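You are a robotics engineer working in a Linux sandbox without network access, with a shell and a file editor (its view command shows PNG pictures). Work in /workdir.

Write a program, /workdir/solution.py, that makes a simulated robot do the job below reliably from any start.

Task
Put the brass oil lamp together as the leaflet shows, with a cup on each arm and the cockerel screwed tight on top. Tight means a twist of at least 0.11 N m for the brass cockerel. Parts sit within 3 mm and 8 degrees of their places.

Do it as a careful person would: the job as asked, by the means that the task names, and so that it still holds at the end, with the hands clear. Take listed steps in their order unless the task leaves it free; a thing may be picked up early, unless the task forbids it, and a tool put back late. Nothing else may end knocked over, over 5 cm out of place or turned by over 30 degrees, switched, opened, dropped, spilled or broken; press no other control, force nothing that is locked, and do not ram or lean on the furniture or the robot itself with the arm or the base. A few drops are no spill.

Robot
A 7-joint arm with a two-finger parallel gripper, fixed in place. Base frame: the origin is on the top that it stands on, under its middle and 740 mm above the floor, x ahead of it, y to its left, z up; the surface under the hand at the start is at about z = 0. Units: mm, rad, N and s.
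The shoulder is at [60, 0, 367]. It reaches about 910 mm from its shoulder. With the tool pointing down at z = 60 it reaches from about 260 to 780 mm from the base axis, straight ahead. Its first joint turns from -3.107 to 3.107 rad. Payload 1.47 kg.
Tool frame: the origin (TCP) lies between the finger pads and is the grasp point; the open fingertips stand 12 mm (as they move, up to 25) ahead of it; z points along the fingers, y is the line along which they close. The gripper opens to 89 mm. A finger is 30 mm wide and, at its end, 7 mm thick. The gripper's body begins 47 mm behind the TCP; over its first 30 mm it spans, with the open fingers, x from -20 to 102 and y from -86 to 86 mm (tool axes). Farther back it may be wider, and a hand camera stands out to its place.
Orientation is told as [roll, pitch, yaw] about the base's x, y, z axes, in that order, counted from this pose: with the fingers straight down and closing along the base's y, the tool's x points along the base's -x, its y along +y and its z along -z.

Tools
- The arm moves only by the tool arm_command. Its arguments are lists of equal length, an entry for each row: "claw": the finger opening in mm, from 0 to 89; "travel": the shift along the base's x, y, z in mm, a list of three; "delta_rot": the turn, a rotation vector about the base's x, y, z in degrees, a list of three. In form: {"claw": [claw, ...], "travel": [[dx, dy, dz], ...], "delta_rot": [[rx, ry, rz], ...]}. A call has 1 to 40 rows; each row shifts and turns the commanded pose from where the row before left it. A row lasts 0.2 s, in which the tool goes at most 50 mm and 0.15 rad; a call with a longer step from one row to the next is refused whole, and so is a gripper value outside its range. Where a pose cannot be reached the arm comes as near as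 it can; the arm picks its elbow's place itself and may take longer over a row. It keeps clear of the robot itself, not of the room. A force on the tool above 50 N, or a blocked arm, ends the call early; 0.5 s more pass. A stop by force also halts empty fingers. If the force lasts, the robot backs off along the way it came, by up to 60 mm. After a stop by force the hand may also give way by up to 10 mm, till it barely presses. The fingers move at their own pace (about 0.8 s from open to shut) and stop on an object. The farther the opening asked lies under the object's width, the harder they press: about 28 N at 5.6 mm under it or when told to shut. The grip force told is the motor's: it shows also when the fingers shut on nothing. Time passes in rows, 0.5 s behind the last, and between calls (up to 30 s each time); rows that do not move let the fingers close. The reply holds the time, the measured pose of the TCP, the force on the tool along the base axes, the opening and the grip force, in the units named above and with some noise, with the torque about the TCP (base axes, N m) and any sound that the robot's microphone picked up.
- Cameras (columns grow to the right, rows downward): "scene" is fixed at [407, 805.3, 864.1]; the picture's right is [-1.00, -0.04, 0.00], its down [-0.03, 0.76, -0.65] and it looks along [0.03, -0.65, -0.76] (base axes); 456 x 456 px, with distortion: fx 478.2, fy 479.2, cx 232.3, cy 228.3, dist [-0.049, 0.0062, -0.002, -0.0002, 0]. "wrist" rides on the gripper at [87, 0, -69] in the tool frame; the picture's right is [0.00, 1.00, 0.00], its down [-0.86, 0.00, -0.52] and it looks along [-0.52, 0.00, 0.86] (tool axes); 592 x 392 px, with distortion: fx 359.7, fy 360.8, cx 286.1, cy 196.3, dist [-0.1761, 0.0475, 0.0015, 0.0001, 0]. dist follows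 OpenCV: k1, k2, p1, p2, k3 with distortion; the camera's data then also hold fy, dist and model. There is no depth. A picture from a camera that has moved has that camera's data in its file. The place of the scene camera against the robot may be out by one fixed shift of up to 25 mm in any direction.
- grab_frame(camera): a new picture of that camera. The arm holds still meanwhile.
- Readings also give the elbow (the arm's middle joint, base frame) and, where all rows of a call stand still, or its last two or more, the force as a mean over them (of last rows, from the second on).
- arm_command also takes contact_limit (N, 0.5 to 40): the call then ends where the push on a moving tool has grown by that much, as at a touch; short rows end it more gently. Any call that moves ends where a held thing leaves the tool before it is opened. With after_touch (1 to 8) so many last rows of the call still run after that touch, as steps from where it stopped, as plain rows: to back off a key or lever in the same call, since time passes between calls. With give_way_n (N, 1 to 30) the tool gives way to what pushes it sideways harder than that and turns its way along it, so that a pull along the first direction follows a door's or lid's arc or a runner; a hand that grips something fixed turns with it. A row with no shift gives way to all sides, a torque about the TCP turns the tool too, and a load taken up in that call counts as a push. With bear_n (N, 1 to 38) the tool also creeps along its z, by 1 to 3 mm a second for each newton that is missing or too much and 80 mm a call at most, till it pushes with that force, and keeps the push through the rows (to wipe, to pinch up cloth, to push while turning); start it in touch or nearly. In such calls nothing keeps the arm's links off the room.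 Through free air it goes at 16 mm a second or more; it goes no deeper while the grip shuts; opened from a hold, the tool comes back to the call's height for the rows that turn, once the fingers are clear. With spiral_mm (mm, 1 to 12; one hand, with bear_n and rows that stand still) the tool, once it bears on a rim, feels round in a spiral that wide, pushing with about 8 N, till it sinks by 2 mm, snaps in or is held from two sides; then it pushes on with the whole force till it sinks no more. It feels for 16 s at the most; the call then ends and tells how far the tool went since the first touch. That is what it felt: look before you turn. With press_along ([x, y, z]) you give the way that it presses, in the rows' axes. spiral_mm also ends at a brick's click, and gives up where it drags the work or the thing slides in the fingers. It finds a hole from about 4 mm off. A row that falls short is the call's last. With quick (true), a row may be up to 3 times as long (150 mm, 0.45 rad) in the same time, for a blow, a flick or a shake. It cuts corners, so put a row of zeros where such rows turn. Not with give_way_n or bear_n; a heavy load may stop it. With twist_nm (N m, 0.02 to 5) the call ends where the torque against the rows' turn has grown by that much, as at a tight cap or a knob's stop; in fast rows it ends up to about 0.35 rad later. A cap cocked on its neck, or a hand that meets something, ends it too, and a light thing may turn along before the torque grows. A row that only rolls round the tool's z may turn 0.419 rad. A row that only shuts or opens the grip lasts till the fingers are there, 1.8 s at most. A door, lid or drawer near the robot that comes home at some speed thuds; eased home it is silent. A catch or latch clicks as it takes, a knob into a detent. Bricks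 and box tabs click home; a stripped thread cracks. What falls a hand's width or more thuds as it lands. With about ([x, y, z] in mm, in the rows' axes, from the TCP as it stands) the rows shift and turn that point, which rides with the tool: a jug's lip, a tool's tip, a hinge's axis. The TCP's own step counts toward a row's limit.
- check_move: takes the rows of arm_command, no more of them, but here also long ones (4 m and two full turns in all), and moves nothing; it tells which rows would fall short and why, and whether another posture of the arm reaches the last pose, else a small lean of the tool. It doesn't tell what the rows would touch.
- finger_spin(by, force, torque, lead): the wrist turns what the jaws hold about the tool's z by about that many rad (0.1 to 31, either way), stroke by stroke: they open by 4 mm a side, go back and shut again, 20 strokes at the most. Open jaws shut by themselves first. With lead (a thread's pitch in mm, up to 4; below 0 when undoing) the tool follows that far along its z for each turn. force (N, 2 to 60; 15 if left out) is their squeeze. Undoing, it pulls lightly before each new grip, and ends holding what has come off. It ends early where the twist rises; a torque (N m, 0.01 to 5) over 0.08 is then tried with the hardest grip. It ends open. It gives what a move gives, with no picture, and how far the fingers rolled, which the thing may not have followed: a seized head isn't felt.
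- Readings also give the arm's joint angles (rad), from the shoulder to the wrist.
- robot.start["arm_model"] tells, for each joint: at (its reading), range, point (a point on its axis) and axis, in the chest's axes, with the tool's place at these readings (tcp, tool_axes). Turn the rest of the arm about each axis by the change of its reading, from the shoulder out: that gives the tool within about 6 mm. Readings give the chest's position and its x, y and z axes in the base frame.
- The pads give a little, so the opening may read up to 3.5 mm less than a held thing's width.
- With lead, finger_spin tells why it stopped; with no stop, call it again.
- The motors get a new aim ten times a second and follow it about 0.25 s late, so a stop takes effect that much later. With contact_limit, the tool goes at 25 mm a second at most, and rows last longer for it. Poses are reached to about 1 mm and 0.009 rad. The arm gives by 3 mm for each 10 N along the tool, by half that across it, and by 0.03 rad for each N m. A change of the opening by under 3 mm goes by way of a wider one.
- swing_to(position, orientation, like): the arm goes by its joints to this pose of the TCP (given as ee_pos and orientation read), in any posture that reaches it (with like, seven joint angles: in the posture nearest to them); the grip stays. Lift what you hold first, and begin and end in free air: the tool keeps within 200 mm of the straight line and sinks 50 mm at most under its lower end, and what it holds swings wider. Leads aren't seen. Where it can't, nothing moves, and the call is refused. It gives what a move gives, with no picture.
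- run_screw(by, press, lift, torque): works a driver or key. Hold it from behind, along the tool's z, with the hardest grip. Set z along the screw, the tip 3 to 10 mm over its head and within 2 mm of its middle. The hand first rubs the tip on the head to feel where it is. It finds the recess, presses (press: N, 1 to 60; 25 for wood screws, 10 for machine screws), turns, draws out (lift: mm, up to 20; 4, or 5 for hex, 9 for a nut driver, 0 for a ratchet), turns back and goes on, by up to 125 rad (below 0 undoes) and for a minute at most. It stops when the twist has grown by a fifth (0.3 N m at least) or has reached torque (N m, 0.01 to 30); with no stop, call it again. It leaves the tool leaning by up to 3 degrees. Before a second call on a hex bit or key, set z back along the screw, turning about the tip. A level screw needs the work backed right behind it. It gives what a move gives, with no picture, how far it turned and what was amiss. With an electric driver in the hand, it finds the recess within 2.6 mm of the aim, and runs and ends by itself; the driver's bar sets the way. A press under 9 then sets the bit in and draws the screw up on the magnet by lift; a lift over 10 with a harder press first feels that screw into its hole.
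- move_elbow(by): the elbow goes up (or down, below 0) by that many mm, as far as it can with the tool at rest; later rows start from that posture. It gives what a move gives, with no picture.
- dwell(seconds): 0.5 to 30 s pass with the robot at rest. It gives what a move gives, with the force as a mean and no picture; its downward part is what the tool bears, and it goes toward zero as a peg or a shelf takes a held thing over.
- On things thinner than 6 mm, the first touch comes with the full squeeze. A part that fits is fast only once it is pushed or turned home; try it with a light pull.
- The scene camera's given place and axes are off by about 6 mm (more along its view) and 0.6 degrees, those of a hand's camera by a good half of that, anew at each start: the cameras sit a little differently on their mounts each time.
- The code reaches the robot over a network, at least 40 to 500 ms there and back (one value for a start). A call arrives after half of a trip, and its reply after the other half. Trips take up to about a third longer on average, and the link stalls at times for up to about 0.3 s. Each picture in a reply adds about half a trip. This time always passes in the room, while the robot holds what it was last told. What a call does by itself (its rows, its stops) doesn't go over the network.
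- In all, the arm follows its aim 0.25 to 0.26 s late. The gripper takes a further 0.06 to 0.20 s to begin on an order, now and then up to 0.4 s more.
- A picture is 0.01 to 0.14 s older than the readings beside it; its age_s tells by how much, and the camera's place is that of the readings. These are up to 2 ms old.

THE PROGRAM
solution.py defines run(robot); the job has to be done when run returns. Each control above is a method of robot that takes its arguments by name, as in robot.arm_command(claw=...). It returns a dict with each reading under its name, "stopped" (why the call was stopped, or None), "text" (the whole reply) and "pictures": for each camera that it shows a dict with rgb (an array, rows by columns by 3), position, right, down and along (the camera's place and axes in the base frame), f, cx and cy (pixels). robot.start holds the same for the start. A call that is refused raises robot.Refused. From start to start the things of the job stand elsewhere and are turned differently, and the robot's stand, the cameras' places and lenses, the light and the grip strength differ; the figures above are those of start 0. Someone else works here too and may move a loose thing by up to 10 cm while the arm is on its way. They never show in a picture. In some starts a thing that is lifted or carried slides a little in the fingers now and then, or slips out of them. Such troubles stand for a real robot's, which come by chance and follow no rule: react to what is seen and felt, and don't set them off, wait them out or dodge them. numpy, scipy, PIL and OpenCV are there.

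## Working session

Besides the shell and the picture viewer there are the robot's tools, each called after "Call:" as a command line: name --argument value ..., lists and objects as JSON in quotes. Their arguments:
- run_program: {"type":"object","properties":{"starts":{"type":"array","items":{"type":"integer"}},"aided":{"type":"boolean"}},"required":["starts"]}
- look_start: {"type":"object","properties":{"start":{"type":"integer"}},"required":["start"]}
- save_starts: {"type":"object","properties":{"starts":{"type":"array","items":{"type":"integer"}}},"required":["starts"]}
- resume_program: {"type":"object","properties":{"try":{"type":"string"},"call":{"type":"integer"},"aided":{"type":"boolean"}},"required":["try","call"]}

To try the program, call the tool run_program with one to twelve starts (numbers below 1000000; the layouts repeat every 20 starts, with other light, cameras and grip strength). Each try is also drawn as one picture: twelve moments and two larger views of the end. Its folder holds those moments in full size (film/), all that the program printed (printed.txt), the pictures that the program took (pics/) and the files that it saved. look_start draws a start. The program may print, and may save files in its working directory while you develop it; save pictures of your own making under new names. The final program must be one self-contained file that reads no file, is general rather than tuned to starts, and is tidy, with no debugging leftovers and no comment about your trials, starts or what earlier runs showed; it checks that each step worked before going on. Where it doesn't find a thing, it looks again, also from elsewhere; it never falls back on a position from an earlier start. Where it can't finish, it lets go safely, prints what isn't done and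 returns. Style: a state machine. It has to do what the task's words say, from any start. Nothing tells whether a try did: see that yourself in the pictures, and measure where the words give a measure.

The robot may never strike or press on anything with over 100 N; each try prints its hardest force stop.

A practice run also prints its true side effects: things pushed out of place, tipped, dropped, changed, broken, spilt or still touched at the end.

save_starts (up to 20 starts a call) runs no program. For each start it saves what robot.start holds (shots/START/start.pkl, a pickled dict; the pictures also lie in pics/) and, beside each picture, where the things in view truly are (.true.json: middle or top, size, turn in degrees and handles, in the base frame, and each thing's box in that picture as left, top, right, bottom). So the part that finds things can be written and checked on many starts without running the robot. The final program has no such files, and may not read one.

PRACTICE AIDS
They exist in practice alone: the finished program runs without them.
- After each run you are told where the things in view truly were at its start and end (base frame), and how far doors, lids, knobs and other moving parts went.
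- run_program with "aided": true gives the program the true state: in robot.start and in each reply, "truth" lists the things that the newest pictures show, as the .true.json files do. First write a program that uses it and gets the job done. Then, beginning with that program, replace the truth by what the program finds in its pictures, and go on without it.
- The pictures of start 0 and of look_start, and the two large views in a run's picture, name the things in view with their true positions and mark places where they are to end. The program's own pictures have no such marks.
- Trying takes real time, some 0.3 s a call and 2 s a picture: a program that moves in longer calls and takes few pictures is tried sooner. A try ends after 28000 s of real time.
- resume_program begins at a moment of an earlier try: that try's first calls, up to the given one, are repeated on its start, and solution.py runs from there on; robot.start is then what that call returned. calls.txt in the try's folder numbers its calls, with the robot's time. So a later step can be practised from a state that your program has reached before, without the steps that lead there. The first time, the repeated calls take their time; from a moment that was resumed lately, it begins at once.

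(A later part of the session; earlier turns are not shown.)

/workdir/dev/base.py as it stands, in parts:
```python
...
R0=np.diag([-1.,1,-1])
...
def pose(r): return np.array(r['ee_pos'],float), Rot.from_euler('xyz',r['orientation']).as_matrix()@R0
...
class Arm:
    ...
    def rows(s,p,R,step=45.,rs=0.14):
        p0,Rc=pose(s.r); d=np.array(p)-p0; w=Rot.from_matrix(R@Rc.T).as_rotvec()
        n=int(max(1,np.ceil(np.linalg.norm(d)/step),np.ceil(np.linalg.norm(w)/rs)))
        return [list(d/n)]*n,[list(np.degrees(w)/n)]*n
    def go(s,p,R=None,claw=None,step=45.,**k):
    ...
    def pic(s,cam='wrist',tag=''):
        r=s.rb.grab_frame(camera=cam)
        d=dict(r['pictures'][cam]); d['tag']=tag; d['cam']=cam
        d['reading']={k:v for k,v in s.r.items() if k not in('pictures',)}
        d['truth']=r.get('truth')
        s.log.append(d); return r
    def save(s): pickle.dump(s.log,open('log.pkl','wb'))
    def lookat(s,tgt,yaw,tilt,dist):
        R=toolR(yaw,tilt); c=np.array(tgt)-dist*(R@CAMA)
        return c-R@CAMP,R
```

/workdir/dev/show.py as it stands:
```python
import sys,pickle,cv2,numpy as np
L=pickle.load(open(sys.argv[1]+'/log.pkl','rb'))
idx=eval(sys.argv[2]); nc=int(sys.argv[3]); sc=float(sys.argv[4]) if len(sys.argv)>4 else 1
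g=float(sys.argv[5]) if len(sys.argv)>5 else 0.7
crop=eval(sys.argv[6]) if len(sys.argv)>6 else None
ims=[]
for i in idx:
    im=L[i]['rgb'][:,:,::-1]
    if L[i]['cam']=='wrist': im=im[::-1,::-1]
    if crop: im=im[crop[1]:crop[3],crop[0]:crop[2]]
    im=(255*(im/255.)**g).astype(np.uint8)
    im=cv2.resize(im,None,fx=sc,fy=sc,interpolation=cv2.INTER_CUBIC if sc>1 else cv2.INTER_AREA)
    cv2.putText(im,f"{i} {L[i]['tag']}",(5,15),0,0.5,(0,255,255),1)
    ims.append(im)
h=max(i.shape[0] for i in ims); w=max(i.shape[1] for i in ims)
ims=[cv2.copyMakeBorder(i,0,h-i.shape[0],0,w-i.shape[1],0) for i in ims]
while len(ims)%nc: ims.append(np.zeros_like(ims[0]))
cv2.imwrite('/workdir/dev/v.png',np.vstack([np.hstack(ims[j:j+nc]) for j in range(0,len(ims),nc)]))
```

View /workdir/dev/v.png

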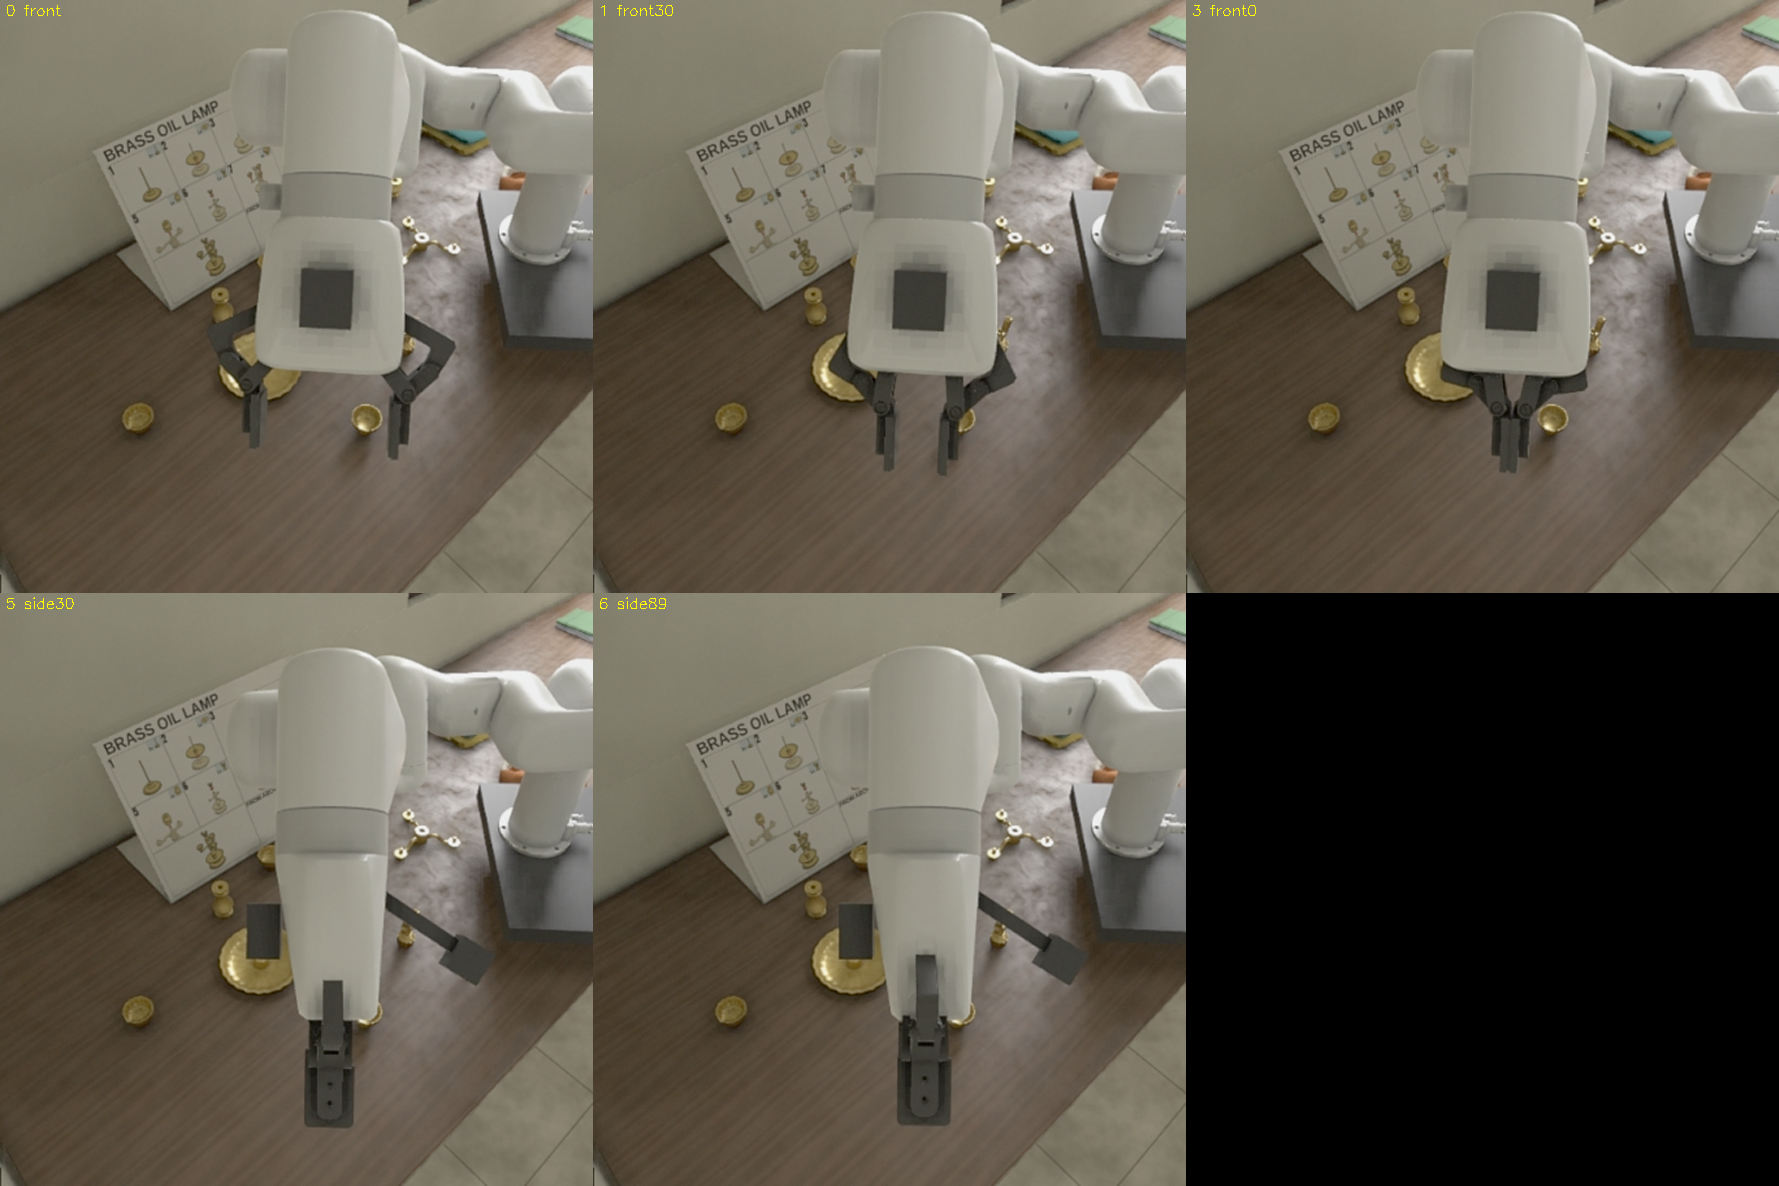

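```bash
cd /workdir; cat > dev/geo.py <<'E'
import numpy as np, cv2, pickle
from base import *
def K(c): return np.array([[c['f'],0,c['cx']],[0,c['fy'],c['cy']],[0,0,1.]])
def CR(c): return np.c_[c['right'],c['down'],c['along']]
def proj(c,P):
    X=(np.atleast_2d(P)-c['position'])@CR(c)
    return cv2.projectPoints(X.astype(float),np.zeros(3),np.zeros(3),K(c),np.array(c['dist']))[0][:,0]
def ray(c,uv):
    n=cv2.undistortPointsIter(np.array(uv,float).reshape(-1,1,2),K(c),np.array(c['dist']),None,None,(3,30,1e-8))[:,0]
    return np.c_[n,np.ones(len(n))]@CR(c).T
def onplane(c,uv,p0,n):
    d=ray(c,uv); t=((np.array(p0)-c['position'])@n)/(d@n); return c['position']+d*t[:,None]
E
cd dev; python3 - <<'E'
from geo import *
L=pickle.load(open('../runs/003_start0/log.pkl','rb'))
c=L[5]; p,R=pose(c['reading'])
print(R.T@(c['position']-p), proj(c,p)*1.3+[0,593])
for n,uv,y in [('tipL',(305,1126),22),('tipR',(353,1126),22),('padtop',(305,1050),22),('bodyfrontL',(300,1018),45),('bodyfrontR',(379,1018),45),('blockFL',(247,958),15),('blockBL',(247,904),15),('blockFR',(280,958),15),('bodybackL',(277,853),30),('bodybackR',(388,853),30),('camlow',(478,984),12),('camout',(494,957),12),('camin',(440,962),12),('camtop',(457,936),12),('wristtopL',(279,690),0),('wristtop',(330,648),0)]:
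    s=np.sign((R.T@(c['position']-p))[1])
    X=onplane(c,[(uv[0]/1.3,(uv[1]-593)/1.3)],p+R[:,1]*y*s,R[:,1])[0]
    print(n,np.round(R.T@(X-p),1))
for i,off in ((0,0),(1,593),(3,1186)):
  c=L[i]; p,R=pose(c['reading'])
  pts={0:[(255,447),(393,459),(208,330),(455,345),(257,365),(404,365),(300,328),(353,328),(300,270),(240,385),(415,397)],1:[(889,469),(942,474),(830,365),(1015,378),(873,408),(965,412)],3:[(1508,471),(1441,385),(1587,388),(1489,408),(1534,410)]}[i]
  for uv in pts:
    x=-10 if uv not in [(300,328),(353,328),(300,270)] else -52
    X=onplane(c,[((uv[0]-off)/1.3,uv[1]/1.3)],p+R[:,0]*x,R[:,0])[0]
    print(i,uv,np.round(R.T@(X-p),1))
E
cd ..; python3 dev/show.py runs/003_start0 [7,8,9,10,11,12,13,14,15,16,17,19] 4 1.25 0.6 "(130,60,480,340)"
```

```text
[  -0.96755449  421.40078449 -130.00447172] [[ 300.78358104 1081.87855321]]
tipL [ 2.8 22.  22.1]
tipR [33.9 22.  22.1]
padtop [  2.6  22.  -27.5]
bodyfrontL [ -0.8  45.  -52.9]
bodyfrontR [ 47.2  45.  -53. ]
blockFL [-35.6  15.  -86. ]
blockBL [ -35.7   15.  -121.2]
blockFR [-14.   15.  -86.1]
bodybackL [ -15.7   30.  -153.7]
bodybackR [  54.3   30.  -154. ]
camlow [117.1  12.  -68.8]
camout [127.7  12.  -86.7]
camin [ 91.7  12.  -83.4]
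camtop [ 102.9   12.  -100.6]
wristtopL [ -16.    -0.  -266.3]
wristtop [  18.6   -0.  -295.3]
0 (255, 447) [-10.  -29.6   7.5]
0 (393, 459) [-10.   67.6   9.9]
0 (208, 330) [-10.  -64.9 -74.6]
0 (455, 345) [-10.  105.3 -72.2]
0 (257, 365) [-10.  -29.6 -51.6]
0 (404, 365) [-10.   71.8 -56.8]
0 (300, 328) [-52.    3.7 -85.2]
0 (353, 328) [-52.   36.4 -86.7]
0 (300, 270) [ -52.     2.5 -121.1]
0 (240, 385) [-10.  -41.3 -36.7]
0 (415, 397) [-10.   80.4 -35. ]
1 (889, 469) [-10.    0.   20.5]
1 (942, 474) [-10.   37.5  21.5]
1 (830, 365) [-10.  -43.9 -51.8]
1 (1015, 378) [-10.   84.1 -49.7]
1 (873, 408) [-10.  -12.7 -22.9]
1 (965, 412) [-10.   51.3 -24. ]
3 (1508, 471) [-10.   18.4  20.6]
3 (1441, 385) [-10.  -30.8 -38.4]
3 (1587, 388) [-10.   70.3 -42. ]
3 (1489, 408) [-10.    3.5 -24. ]
3 (1534, 410) [-10.   34.8 -24.5]
```

View /workdir/dev/v.png

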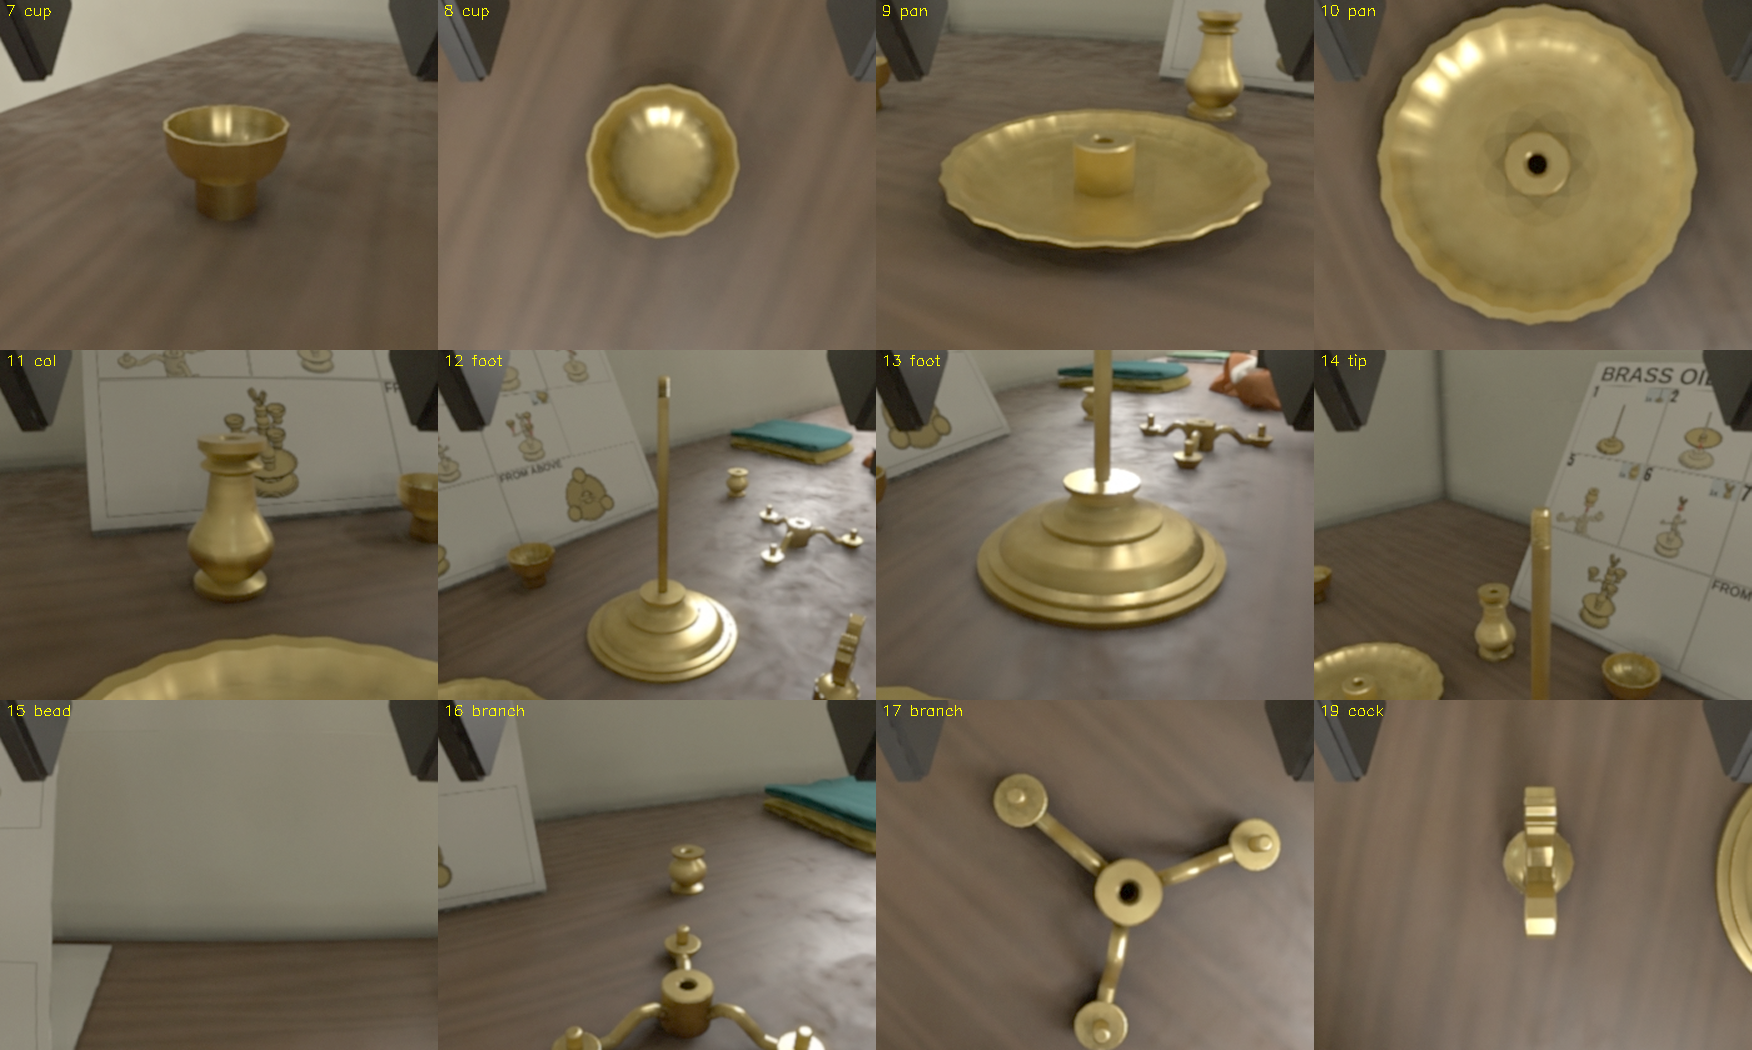

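```bash
cd /workdir/dev; cat > kin.py <<'E'
import numpy as np
from scipy.spatial.transform import Rotation as Rot
def rodr(a,t):
    Kx=np.array([[0,-a[2],a[1]],[a[2],0,-a[0]],[-a[1],a[0],0]])
    return np.eye(3)+np.sin(t)*Kx+(1-np.cos(t))*Kx@Kx
class Kin:
    def __init__(s,st):
        m=st['arm_model']; c=np.array(st['chest position'])
        s.q0=np.array(m['at']); s.lim=np.array(m['range']); s.pt=np.array(m['point'])+c
        s.ax=np.array(m['axis']); s.ax/=np.linalg.norm(s.ax,axis=1)[:,None]
        s.tcp=np.array(m['tcp'])+c; s.R=Rot.from_matrix(np.array(m['tool_axes']).T).as_matrix()
    def fk(s,q):
        R=np.eye(3); t=np.zeros(3); P=[];A=[]
        for i in range(7):
            P.append(R@s.pt[i]+t); A.append(R@s.ax[i])
            Q=rodr(s.ax[i],q[i]-s.q0[i]); t=t+R@(s.pt[i]-Q@s.pt[i]); R=R@Q
        return R@s.tcp+t,R@s.R,np.array(P),np.array(A)
    def ik(s,p,Rt,q,rest=None,k=0.3,n=60):
        q=np.array(q,float)
        for it in range(n):
            x,R,P,A=s.fk(q)
            e=np.r_[(p-x)/300,Rot.from_matrix(Rt@R.T).as_rotvec()]
            J=np.r_[np.cross(A,x-P).T/300,A.T]
            Ji=J.T@np.linalg.inv(J@J.T+1e-4*np.eye(6))
            d=Ji@e
            if rest is not None and it<n-8: d+=(np.eye(7)-Ji@J)@(k*rest(q))
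            d*=min(1,0.4/max(1e-9,abs(d).max()))
            q=np.clip(q+d,s.lim[:,0],s.lim[:,1])
            if abs(d).max()<1e-4: break
        return q,np.linalg.norm(e)*300
E
python3 - <<'E'
from kin import *; from geo import *
np.set_printoptions(precision=3,suppress=True,linewidth=150)
st=pickle.load(open('../shots/0/start.pkl','rb')); k=Kin(st)
x,R,P,A=k.fk(np.zeros(7)); print(x,R,P,A,sep='\n')
L=pickle.load(open('../runs/003_start0/log.pkl','rb'))
for c in L[6:]:
    r=c['reading']; p,Rm=pose(r); x,R,P,A=k.fk(r['joint angles'])
    s=''
    if c['cam']=='wrist': s=(Rm.T@(c['position']-p), (Rm.T@CR(c))[:,2])
    print(x-p,Rot.from_matrix(R@Rm.T).as_rotvec(),*s)
for i in range(20):
    st=pickle.load(open(f'../shots/{i}/start.pkl','rb')); c=st['pictures']['wrist']; p,Rm=pose(st)
    print(i,np.array(st['joint angles']),Rm.T@(c['position']-p),c['f'],c['cx'],c['cy'],c['dist'][:2])
E
```

```text
[ -41.212   -0.132 1249.156]
[[-1.  0.  0.]
 [-0. -1.  0.]
 [ 0.  0.  1.]]
[[  59.9      0.     366.8  ]
 [  59.9      0.     366.8  ]
 [  59.866    0.009  659.79 ]
 [ 112.34    -0.052  659.826]
 [  34.832   -0.095 1002.381]
 [  34.832   -0.095 1002.381]
 [ -41.149   -0.099 1099.356]]
[[ 0.  0.  1.]
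 [-0.  1.  0.]
 [ 0.  0.  1.]
 [-0.  1. -0.]
 [ 0. -0.  1.]
 [-0.  1. -0.]
 [ 0.  0.  1.]]
[-0.094  0.294 -0.645] [-0.    -0.     0.001]
[ 0.185 -0.021 -0.487] [ 0.    -0.001 -0.002] [ 86.879  -1.065 -69.203] [-0.517 -0.001  0.856]
[-0.126  0.501 -0.012] [ 0.002 -0.     0.001] [ 86.653  -1.218 -69.002] [-0.516  0.001  0.856]
[0.039 0.304 0.123] [0.001 0.    0.   ] [ 85.8    -0.34  -68.497] [-0.517  0.001  0.856]
[-0.671  0.294 -0.447] [-0.002  0.002  0.002] [ 86.033  -0.38  -69.729] [-0.516 -0.001  0.857]
[-0.296  0.291 -0.247] [ 0.001  0.001 -0.   ] [ 86.351   0.672 -68.787] [-0.517  0.     0.856]
[-0.467  0.266 -0.218] [ 0.001  0.    -0.001] [ 86.196   1.098 -68.674] [-0.518 -0.001  0.856]
[-0.348  0.402  0.163] [-0.    -0.001  0.001] [ 86.8     0.736 -68.94 ] [-0.518  0.002  0.855]
[-0.283 -0.024 -0.463] [0.001 0.001 0.001] [ 86.12   -0.945 -68.678] [-0.516  0.001  0.856]
[ 0.359  0.373 -0.294] [ 0.001 -0.001  0.002] [ 86.159   0.295 -68.588] [-0.517  0.     0.856]
[-0.221  0.245 -0.571] [ 0.002  0.    -0.   ] [ 86.284   0.872 -68.984] [-0.516  0.001  0.857]
[ 0.203 -0.944 -0.019] [-0.001 -0.    -0.002] [ 85.814  -0.793 -69.703] [-0.515 -0.001  0.857]
[-0.105 -0.312 -0.467] [-0.002 -0.002  0.001] [ 87.122  -0.772 -69.621] [-0.516  0.     0.857]
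[ 0.292 -0.271 -0.223] [ 0. -0.  0.] [ 86.496  -1.039 -69.349] [-0.517  0.     0.856]
0 [-1.388  0.777  1.539  2.087 -0.855  1.189 -2.599] [ 85.76   -0.472 -69.472] 359.7 286.1 196.3 [-0.176  0.048]
1 [ 1.    -0.232  0.108  2.409  0.03   0.963 -2.054] [ 86.8   0.6 -69.2] 359.7 286.1 196.3 [-0.176  0.048]
2 [-1.388 -0.944  0.991  2.283  0.745  1.525  2.44 ] [ 86.138   0.8   -69.028] 359.7 286.1 196.3 [-0.176  0.048]
3 [-1.555 -0.333  0.075  2.405  0.028  1.07   1.644] [ 86.302   0.727 -69.2  ] 359.7 286.1 196.3 [-0.176  0.048]
4 [ 0.585  0.038  0.11   1.915 -0.005  1.189 -2.445] [ 86.    0.4 -69.3] 359.7 286.1 196.3 [-0.176  0.048]
5 [ 0.77  -0.288  0.129  2.353  0.042  1.075 -2.269] [ 85.6  -0.4 -69.2] 359.7 286.1 196.3 [-0.176  0.048]
6 [-0.7   -0.094  0.286  2.267  0.031  0.963  2.709] [ 87.5   0.  -69.1] 359.7 286.1 196.3 [-0.176  0.048]
7 [ 1.342 -0.49  -1.178  2.325 -0.517  1.079 -2.667] [ 87.3   0.7 -69.1] 359.7 286.1 196.3 [-0.176  0.048]
8 [ 1.778 -0.539 -1.084  2.18  -0.496  1.272 -2.224] [ 87.8  -0.1 -69.3] 359.7 286.1 196.3 [-0.176  0.048]
9 [ 1.234 -0.061  0.108  2.138  0.007  1.063 -1.803] [ 85.8   0.6 -68.9] 359.7 286.1 196.3 [-0.176  0.048]
10 [-1.452 -0.862  0.981  2.285  0.688  1.464  2.374] [ 86.7  -0.8 -69.3] 359.7 286.1 196.3 [-0.176  0.048]
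11 [ 1.168 -0.501 -0.86   2.525 -0.447  1.007 -2.519] [ 87.5  -0.7 -68.9] 359.7 286.1 196.3 [-0.176  0.048]
12 [ 1.047  0.824 -1.595  2.053  0.878  1.267  2.236] [ 86.001  -0.628 -69.   ] 359.7 286.1 196.3 [-0.176  0.048]
13 [ 0.963 -0.188  0.098  2.293  0.021  1.037 -2.093] [ 87.5  -0.4 -69.2] 359.7 286.1 196.3 [-0.176  0.048]
14 [ 0.894 -0.742 -0.791  2.41  -0.517  1.337 -2.758] [ 85.6  -0.4 -69.2] 359.7 286.1 196.3 [-0.176  0.048]
15 [ 1.456 -0.667 -1.332  2.347 -0.737  1.108 -2.573] [ 87.2  -0.7 -69.2] 359.7 286.1 196.3 [-0.176  0.048]
16 [-1.168 -0.187  0.07   2.416  0.016  0.915  2.032] [ 87.7   0.  -69. ] 359.7 286.1 196.3 [-0.176  0.048]
17 [ 1.274 -0.545 -1.18   2.307 -0.559  1.129 -2.728] [ 85.9   0.2 -69.2] 359.7 286.1 196.3 [-0.176  0.048]
18 [-1.15   0.157 -0.045  1.969  0.009  1.016  1.941] [ 87.1   0.7 -69.1] 359.7 286.1 196.3 [-0.176  0.048]
19 [ 0.791 -0.023  0.131  2.053  0.003  1.112 -2.222] [ 85.8  -0.4 -69. ] 359.7 286.1 196.3 [-0.176  0.048]
```

```bash
cd /workdir/dev; python3 - <<'E'
from kin import *; from geo import *
np.set_printoptions(precision=2,suppress=True,linewidth=150)
L=[c for c in pickle.load(open('../runs/003_start0/log.pkl','rb')) if c['cam']=='wrist']
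A=[];b=[]
for c in L:
    p,R=pose(c['reading']); A.append(np.c_[R,np.eye(3)]); b.append(c['position']-p)
x=np.linalg.lstsq(np.vstack(A),np.hstack(b),rcond=None)[0]; print(x); print((np.vstack(A)@x-np.hstack(b)).reshape(-1,3).T)
print(np.array([Rot.from_matrix(pose(c['reading'])[1].T@CR(c)).as_rotvec(degrees=True) for c in L]).T)
E
cd ..; cat > dev/e3.py <<'E'
def run(robot):
    a=Arm(robot); D=np.radians; k=Kin(robot.start); rng=np.random.default_rng(0)
    np.set_printoptions(precision=2,suppress=True,linewidth=150)
    def best(p,R):
        out=[]
        b=np.arctan2(p[1],p[0]-60)
        for j3 in (0,.8,-.8):
          for j7 in (-2,0,2):
            q,e=k.ik(p,R,[b-j3,-.2,j3,2.2,0,1.1,j7],rest=lambda q:np.array([0,0,-q[2],0,0,0,0]))
            if e<1: out.append((abs(q[2])+abs(q[4])*.3+5*np.maximum(0,.3-np.minimum(q-k.lim[:,0],k.lim[:,1]-q)).sum(),q))
        return min(out,key=lambda o:o[0])[1] if out else None
    def look(t,yaw,tilt,d,tag):
        p,R=a.lookat(t,D(yaw),D(tilt),d)
        q,Q=pose(a.r)
        a.go([q[0],q[1],max(q[2],330)])
        hi=np.array([p[0],p[1],330]); like=best(hi,R)
        if like is None: print('no ik',tag,yaw,tilt); return
        t0=time.time()
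        a.r=robot.swing_to(position=list(hi),orientation=list(Rot.from_matrix(R@R0.T).as_euler('xyz')),like=list(like))
        print('swing',like,a.r['joint angles'],np.array(a.r['ee_pos'])-hi,a.r['clock'],a.r['stopped'])
        t,w=a.rows(p,R)
        c=robot.check_move(claw=[89]*len(t),travel=t,delta_rot=w); print({x:y for x,y in c.items() if x!='text'},c['text'])
        print('pred',k.ik(p,R,a.r['joint angles']))
        a.go(p,R); a.pic(tag=tag)
    look([177,-556,18],-150,35,150,'bead')
    look([177,-556,18],-30,-31,130,'bead')
    look([154,-658,34],-36,40,170,'cock')
    look([154,-658,34],144,40,170,'cock')
    look([154,-658,34],-126,40,170,'cock')
    look([330,-628,13],-164,38,180,'branch')
    look([330,-628,13],-104,38,180,'branch')
    look([330,-628,13],166,38,180,'branch')
    look([330,-628,13],-60,-31,180,'branch')
    look([109,-268,33],160,40,160,'col')
    a.go(np.r_[pose(a.r)[0][:2],330])
    p,R=pose(a.r)
    r=robot.check_move(claw=[89],travel=[[0,-900,0]],delta_rot=[[0,0,0]]); print(r)
    for i in range(6):
        a.r=robot.arm_command(claw=[89]*3,travel=[[0,0,0]]*3,delta_rot=[[0,0,0]]*3); print(a.r['ee_pos'],a.r['orientation'],a.r['joint angles'],a.r['ft_force'],a.r['ft_torque'],a.r['clock'])
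    for i in range(6):
        a.r=robot.arm_command(claw=[89],travel=[[0.5,0,0]],delta_rot=[[0,0,0]]); print(a.r['ee_pos'],a.r['orientation'],a.r['joint angles'],a.r['clock'])
    for i in range(6):
        a.r=robot.arm_command(claw=[89],travel=[[-3,0,0]],delta_rot=[[0,0,0]]); print(a.r['ee_pos'],a.r['orientation'],a.r['joint angles'],a.r['clock'])
    a.save()
E
cat dev/base.py dev/kin.py dev/e3.py > solution.py
```

```text
[ 86.73  -0.06 -69.35   0.95  -0.47  -0.2 ]
[[-0.05 -0.15  0.03 -0.09 -0.13  0.1  -0.01 -0.21  0.26  0.06  0.06 -0.12 -0.01  0.23  0.03]
 [ 0.02  0.02 -0.09  0.03  0.21 -0.44 -0.28  0.35 -0.03  0.42 -0.09 -0.25  0.26 -0.03 -0.1 ]
 [ 0.07  0.07  0.02  0.14 -0.03 -0.16 -0.    0.05  0.18 -0.08  0.11 -0.15 -0.04 -0.09 -0.08]]
[[-24.5  -24.49 -24.35 -24.4  -24.4  -24.28 -24.39 -24.39 -24.55 -24.41 -24.38 -24.4  -24.23 -24.34 -24.36]
 [-24.3  -24.3  -24.44 -24.31 -24.38 -24.36 -24.4  -24.47 -24.39 -24.31 -24.39 -24.29 -24.38 -24.3  -24.37]
 [ 87.6   87.6   87.56  87.58  87.47  87.51  87.5   87.54  87.52  87.6   87.5   87.54  87.47  87.61  87.48]]
```

Call:
run_program --starts '[3]'

```text
start 3: the program ran to its end; ended at 68 s after 50 calls; force stops 0; side effects: none; picture: runs/004_start3/film.png
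truly, at the start (base frame, mm): lamp foot middle [301.0, -336.0, 102.0], turned -170.0 degrees; drip pan middle [298.0, -143.0, 11.0], turned -135.0 degrees; tall column middle [109.0, -268.0, 33.0], turned -176.0 degrees; three-armed branch middle [330.0, -628.0, 13.0], turned 166.0 degrees; oil cup middle [232.0, -481.0, 17.0], turned 1.0 degrees; oil cup middle [111.0, -148.0, 17.0], turned 79.0 degrees; oil cup middle [215.0, -2.0, 17.0], turned 164.0 degrees; round bead middle [177.0, -556.0, 18.0], turned 158.0 degrees; brass cockerel middle [154.0, -658.0, 34.0], turned -126.0 degrees
truly, at the end (base frame, mm): lamp foot middle [301.0, -336.0, 102.0], turned -170.0 degrees; drip pan middle [298.0, -143.0, 11.0], turned -135.0 degrees; tall column middle [109.0, -268.0, 33.0], turned -176.0 degrees; three-armed branch middle [330.0, -628.0, 13.0], turned 166.0 degrees; oil cup middle [232.0, -481.0, 17.0], turned 1.0 degrees; oil cup middle [111.0, -148.0, 17.0], turned 79.0 degrees; oil cup middle [215.0, -2.0, 17.0], turned 164.0 degrees; round bead middle [177.0, -556.0, 18.0], turned 158.0 degrees; brass cockerel middle [154.0, -658.0, 34.0], turned -126.0 degrees
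] [0.02, 0.01, 0.02] w 88.9 t 48.3 q [-0.895, -0.143, -0.061, 2.222, -0.38, 1.66, -0.522]
{'stopped': None, 'text': 'would fall short: row 1 (row 1: the arm is stretched; short by 588.0 mm and 0.0 rad; no clear posture reaches the last pose from here)', 'would fall short': 'row 1 (row 1: the arm is stretched; short by 588.0 mm and 0.0 rad; no clear posture reaches the last pose from here)', 'pictures': {}}
[145.1, -282.7, 333.2] [-0.007, -0.7, 2.794] [-0.895, -0.138, -0.061, 2.218, -0.38, 1.663, -0.52] [0.2, 0.5, 0.0] [-0.05, -0.02, 0.01] 49.8
[145.1, -282.7, 333.2] [-0.007, -0.7, 2.794] [-0.895, -0.138, -0.061, 2.218, -0.38, 1.663, -0.52] [0.1, 0.5, 0.0] [0.0, 0.0, 0.02] 51.1
[145.1, -282.7, 333.2] [-0.007, -0.7, 2.794] [-0.895, -0.138, -0.061, 2.218, -0.38, 1.663, -0.52] [-0.4, 0.1, 0.0] [-0.04, 0.0, -0.01] 52.5
[145.1, -282.7, 333.2] [-0.007, -0.7, 2.794] [-0.895, -0.138, -0.061, 2.218, -0.38, 1.663, -0.52] [-0.2, 0.0, -1.1] [0.02, 0.01, 0.0] 53.8
[145.1, -282.7, 333.2] [-0.007, -0.7, 2.794] [-0.895, -0.138, -0.061, 2.218, -0.38, 1.663, -0.52] [0.0, -0.3, -0.7] [0.01, 0.01, 0.03] 55.1
[145.1, -282.7, 333.2] [-0.007, -0.7, 2.794] [-0.895, -0.138, -0.061, 2.218, -0.38, 1.663, -0.52] [-0.7, -0.2, 0.0] [-0.02, 0.02, -0.01] 56.4
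[146.6, -282.5, 333.1] [-0.007, -0.7, 2.794] [-0.894, -0.134, -0.059, 2.217, -0.379, 1.663, -0.518] 57.4
[147.4, -283.0, 332.0] [-0.007, -0.7, 2.794] [-0.894, -0.131, -0.059, 2.215, -0.377, 1.662, -0.517] 58.3
[148.9, -282.2, 332.1] [-0.007, -0.7, 2.794] [-0.89, -0.131, -0.058, 2.215, -0.375, 1.663, -0.513] 59.2
[148.8, -282.3, 332.1] [-0.007, -0.7, 2.794] [-0.89, -0.131, -0.058, 2.215, -0.375, 1.663, -0.513] 60.1
[148.8, -282.3, 332.1] [-0.007, -0.7, 2.794] [-0.89, -0.131, -0.058, 2.215, -0.375, 1.663, -0.513] 61.1
[149.8, -282.9, 331.9] [-0.007, -0.7, 2.794] [-0.89, -0.127, -0.058, 2.211, -0.374, 1.663, -0.513] 62.0
[146.8, -282.7, 331.8] [-0.007, -0.7, 2.794] [-0.894, -0.133, -0.061, 2.218, -0.379, 1.66, -0.517] 62.9
[143.2, -282.7, 331.9] [-0.007, -0.7, 2.794] [-0.895, -0.14, -0.065, 2.225, -0.382, 1.658, -0.522] 63.9
[140.2, -281.7, 331.9] [-0.007, -0.7, 2.794] [-0.897, -0.148, -0.068, 2.234, -0.386, 1.656, -0.525] 64.8
[137.6, -281.6, 331.8] [-0.007, -0.7, 2.794] [-0.899, -0.154, -0.072, 2.239, -0.389, 1.655, -0.529] 65.7
[134.1, -282.4, 331.7] [-0.007, -0.7, 2.794] [-0.902, -0.157, -0.075, 2.244, -0.394, 1.651, -0.534] 66.6
[132.0, -282.1, 331.6] [-0.007, -0.7, 2.794] [-0.904, -0.162, -0.079, 2.25, -0.398, 1.649, -0.538] 67.5
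```

```bash
cd /workdir; head -22 runs/004_start3/printed.txt | cut -c1-260;  python3 dev/show.py runs/004_start3 "range(len(L))" 5 1.2 0.6 "(160,80,450,320)"
```

```text
go [  95.7 -366.   330. ] err [0.  1.  0.3] 0.0 F [0.6, -0.4, -0.2] [-0.05, 0.0, 0.0] w 88.9 t 0.9 q [-1.552, -0.349, 0.072, 2.381, 0.028, 1.11, 1.646]
swing [-1.1   0.27 -0.    1.79 -0.68  1.15 -1.31] [-1.096, 0.267, -0.002, 1.792, -0.681, 1.145, -1.314] [ 0.48  0.12 -0.2 ] 5.4 None
{'stopped': None, 'every row is in reach': '', 'pictures': {}} every row is in reach
pred (array([-1.08,  0.73, -0.08,  1.85, -0.91,  0.73, -0.91]), np.float64(0.0001726956142503441))
go [ 199.8 -542.8   72. ] err [2.7 2.4 0.3] 0.11 F [-0.1, -0.4, -0.5] [-0.03, -0.01, -0.02] w 88.9 t 7.7 q [-1.042, 0.731, -0.113, 1.857, -0.887, 0.716, -0.915]
go [ 202.5 -540.4  330. ] err [-3.5 -1.2 -3.2] 0.26 F [-0.2, 0.2, -0.4] [-0.01, -0.03, -0.03] w 88.9 t 10.0 q [-1.038, 0.265, -0.07, 1.806, -0.663, 1.126, -1.321]
no ik bead -30 -31
go [ 199.  -541.6  330. ] err [ 0.1 -0.3  1.3] 0.26 F [-0.8, 0.8, -0.6] [0.0, -0.03, 0.03] w 88.9 t 11.3 q [-1.037, 0.262, -0.072, 1.798, -0.661, 1.136, -1.325]
swing [-1.64  0.32  0.    1.8   0.85  0.81  1.59] [-1.597, 0.314, -0.044, 1.799, 0.86, 0.81, 1.593] [0.06 0.18 0.2 ] 15.8 None
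{'stopped': None, 'every row is in reach': '', 'pictures': {}} every row is in reach
pred (array([-1.68,  0.77,  0.1 ,  1.77,  1.25,  0.53,  1.06]), np.float64(0.0001327923948511063))
go [ 113.6 -628.7   92. ] err [-0.5  2.2  1.8] 0.34 F [-0.8, -0.2, 0.4] [-0.01, 0.01, 0.01] w 88.9 t 18.1 q [-1.677, 0.757, 0.094, 1.782, 1.253, 0.541, 1.054]
go [ 113.1 -626.5  330. ] err [ 0.7 -0.6 -1.4] 0.15 F [1.1, 0.1, -0.4] [-0.07, 0.02, -0.04] w 88.9 t 20.4 q [-1.559, 0.318, -0.093, 1.799, 0.887, 0.833, 1.573]
no ik cock 144 40
go [ 113.8 -627.1  330. ] err [ 0.4 -1.2 -0.1] 0.15 F [0.7, 1.3, -0.2] [-0.02, -0.02, -0.01] w 88.9 t 21.8 q [-1.559, 0.319, -0.093, 1.794, 0.887, 0.833, 1.574]
swing [-1.23  0.3  -0.    1.82 -0.86  0.78 -1.62] [-1.201, 0.304, -0.031, 1.822, -0.846, 0.775, -1.621] [ 0.08  0.14 -0.3 ] 26.6 None
{'stopped': None, 'every row is in reach': '', 'pictures': {}} every row is in reach
pred (array([-1.13,  0.76, -0.18,  1.79, -1.23,  0.46, -1.07]), np.float64(0.0001724565861658859))
go [ 183.3 -617.6   92. ] err [-0.2  0.3  0.6] 0.3 F [-0.4, 0.9, -0.5] [0.03, 0.0, 0.0] w 88.9 t 28.9 q [-1.122, 0.759, -0.183, 1.798, -1.23, 0.461, -1.066]
go [ 183.1 -617.3  330. ] err [0.6 2.2 0. ] 0.17 F [-0.3, 1.0, -0.3] [0.0, 0.0, -0.02] w 88.9 t 31.1 q [-1.176, 0.295, -0.061, 1.833, -0.833, 0.764, -1.621]
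no ik branch -164 38
go [ 183.7 -615.1  330. ] err [ 0.1 -0.5  0.2] 0.06 F [0.3, -0.1, -0.2] [0.0, 0.03, 0.03] w 88.9 t 32.5 q [-1.175, 0.297, -0.061, 1.833, -0.834, 0.766, -1.618]
```

View /workdir/dev/v.png

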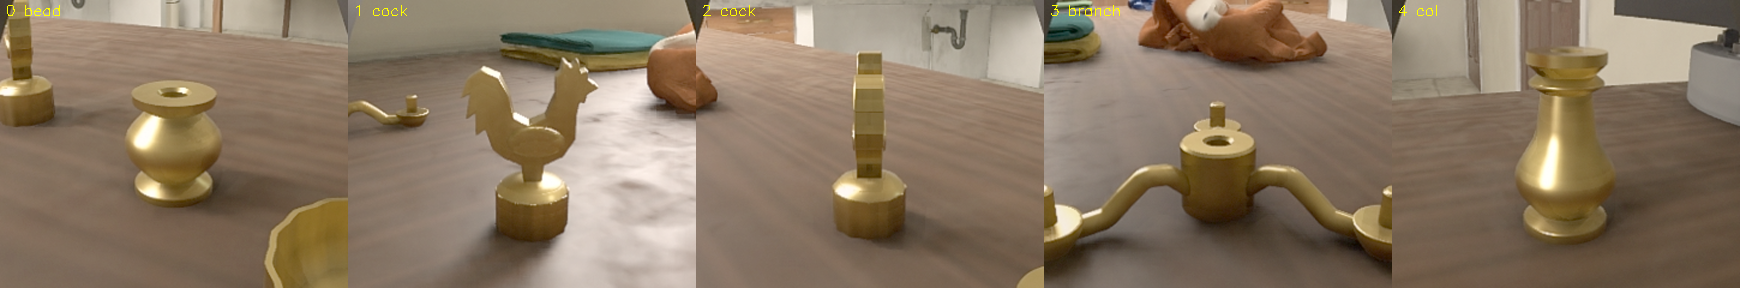

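```bash
cd /workdir/dev; cat > rect.py <<'E'
from geo import *
A=pickle.load(open('../runs/003_start0/log.pkl','rb')); B=pickle.load(open('../runs/004_start3/log.pkl','rb'))
def rect(c,xy,W,z0,z1,s):
    d=np.r_[np.array(xy)-c['position'][:2],0]; d/=np.linalg.norm(d); u=np.array([d[1],-d[0],0])
    xs=np.arange(-W,W,1/s); zs=np.arange(z1,z0,-1/s); X,Z=np.meshgrid(xs,zs)
    P=np.r_[xy,0]+X.reshape(-1,1)*u+Z.reshape(-1,1)*[0,0,1]
    uv=proj(c,P).reshape(*X.shape,2).astype(np.float32)
    im=cv2.remap(c['rgb'][:,:,::-1],uv[...,0],uv[...,1],cv2.INTER_CUBIC)
    im=(255*(im/255.)**.7).astype(np.uint8)
    for z in range(int(np.ceil(z0/10)*10),z1,10):
        r=int((z1-z)*s); cv2.putText(im,str(z),(0,r),0,.4,(0,255,255))
        for x in range(-(W//10)*10,W,10): cv2.drawMarker(im,(int((x+W)*s),r),(255,0,0),0,5)
    return im
ims=[rect(B[0],(177,-556),25,-12,78,6),rect(B[4],(109,-268),25,-12,78,6),rect(B[1],(154,-658),35,-12,78,6),rect(B[2],(154,-658),20,-12,78,6),rect(A[7],(353,331),30,-12,78,6)]
a=np.hstack(ims)
b=np.hstack([rect(A[13],(400,88),70,-35,60,4),rect(B[3],(330,-628),45,-20,43,6)[:380],rect(A[14],(400,88),20,170,218,8)[:380]] if 0 else [cv2.resize(x,(int(x.shape[1]*380/x.shape[0]),380)) for x in [rect(A[13],(400,88),70,-35,60,4),rect(B[3],(330,-628),55,-20,43,6),rect(A[14],(400,88),20,170,218,8)]])
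w=max(a.shape[1],b.shape[1])
cv2.imwrite('v.png',np.vstack([cv2.copyMakeBorder(x,0,0,0,w-x.shape[1],0) for x in (a,b)]))
E
python3 rect.py
```

```text
(no output)
```

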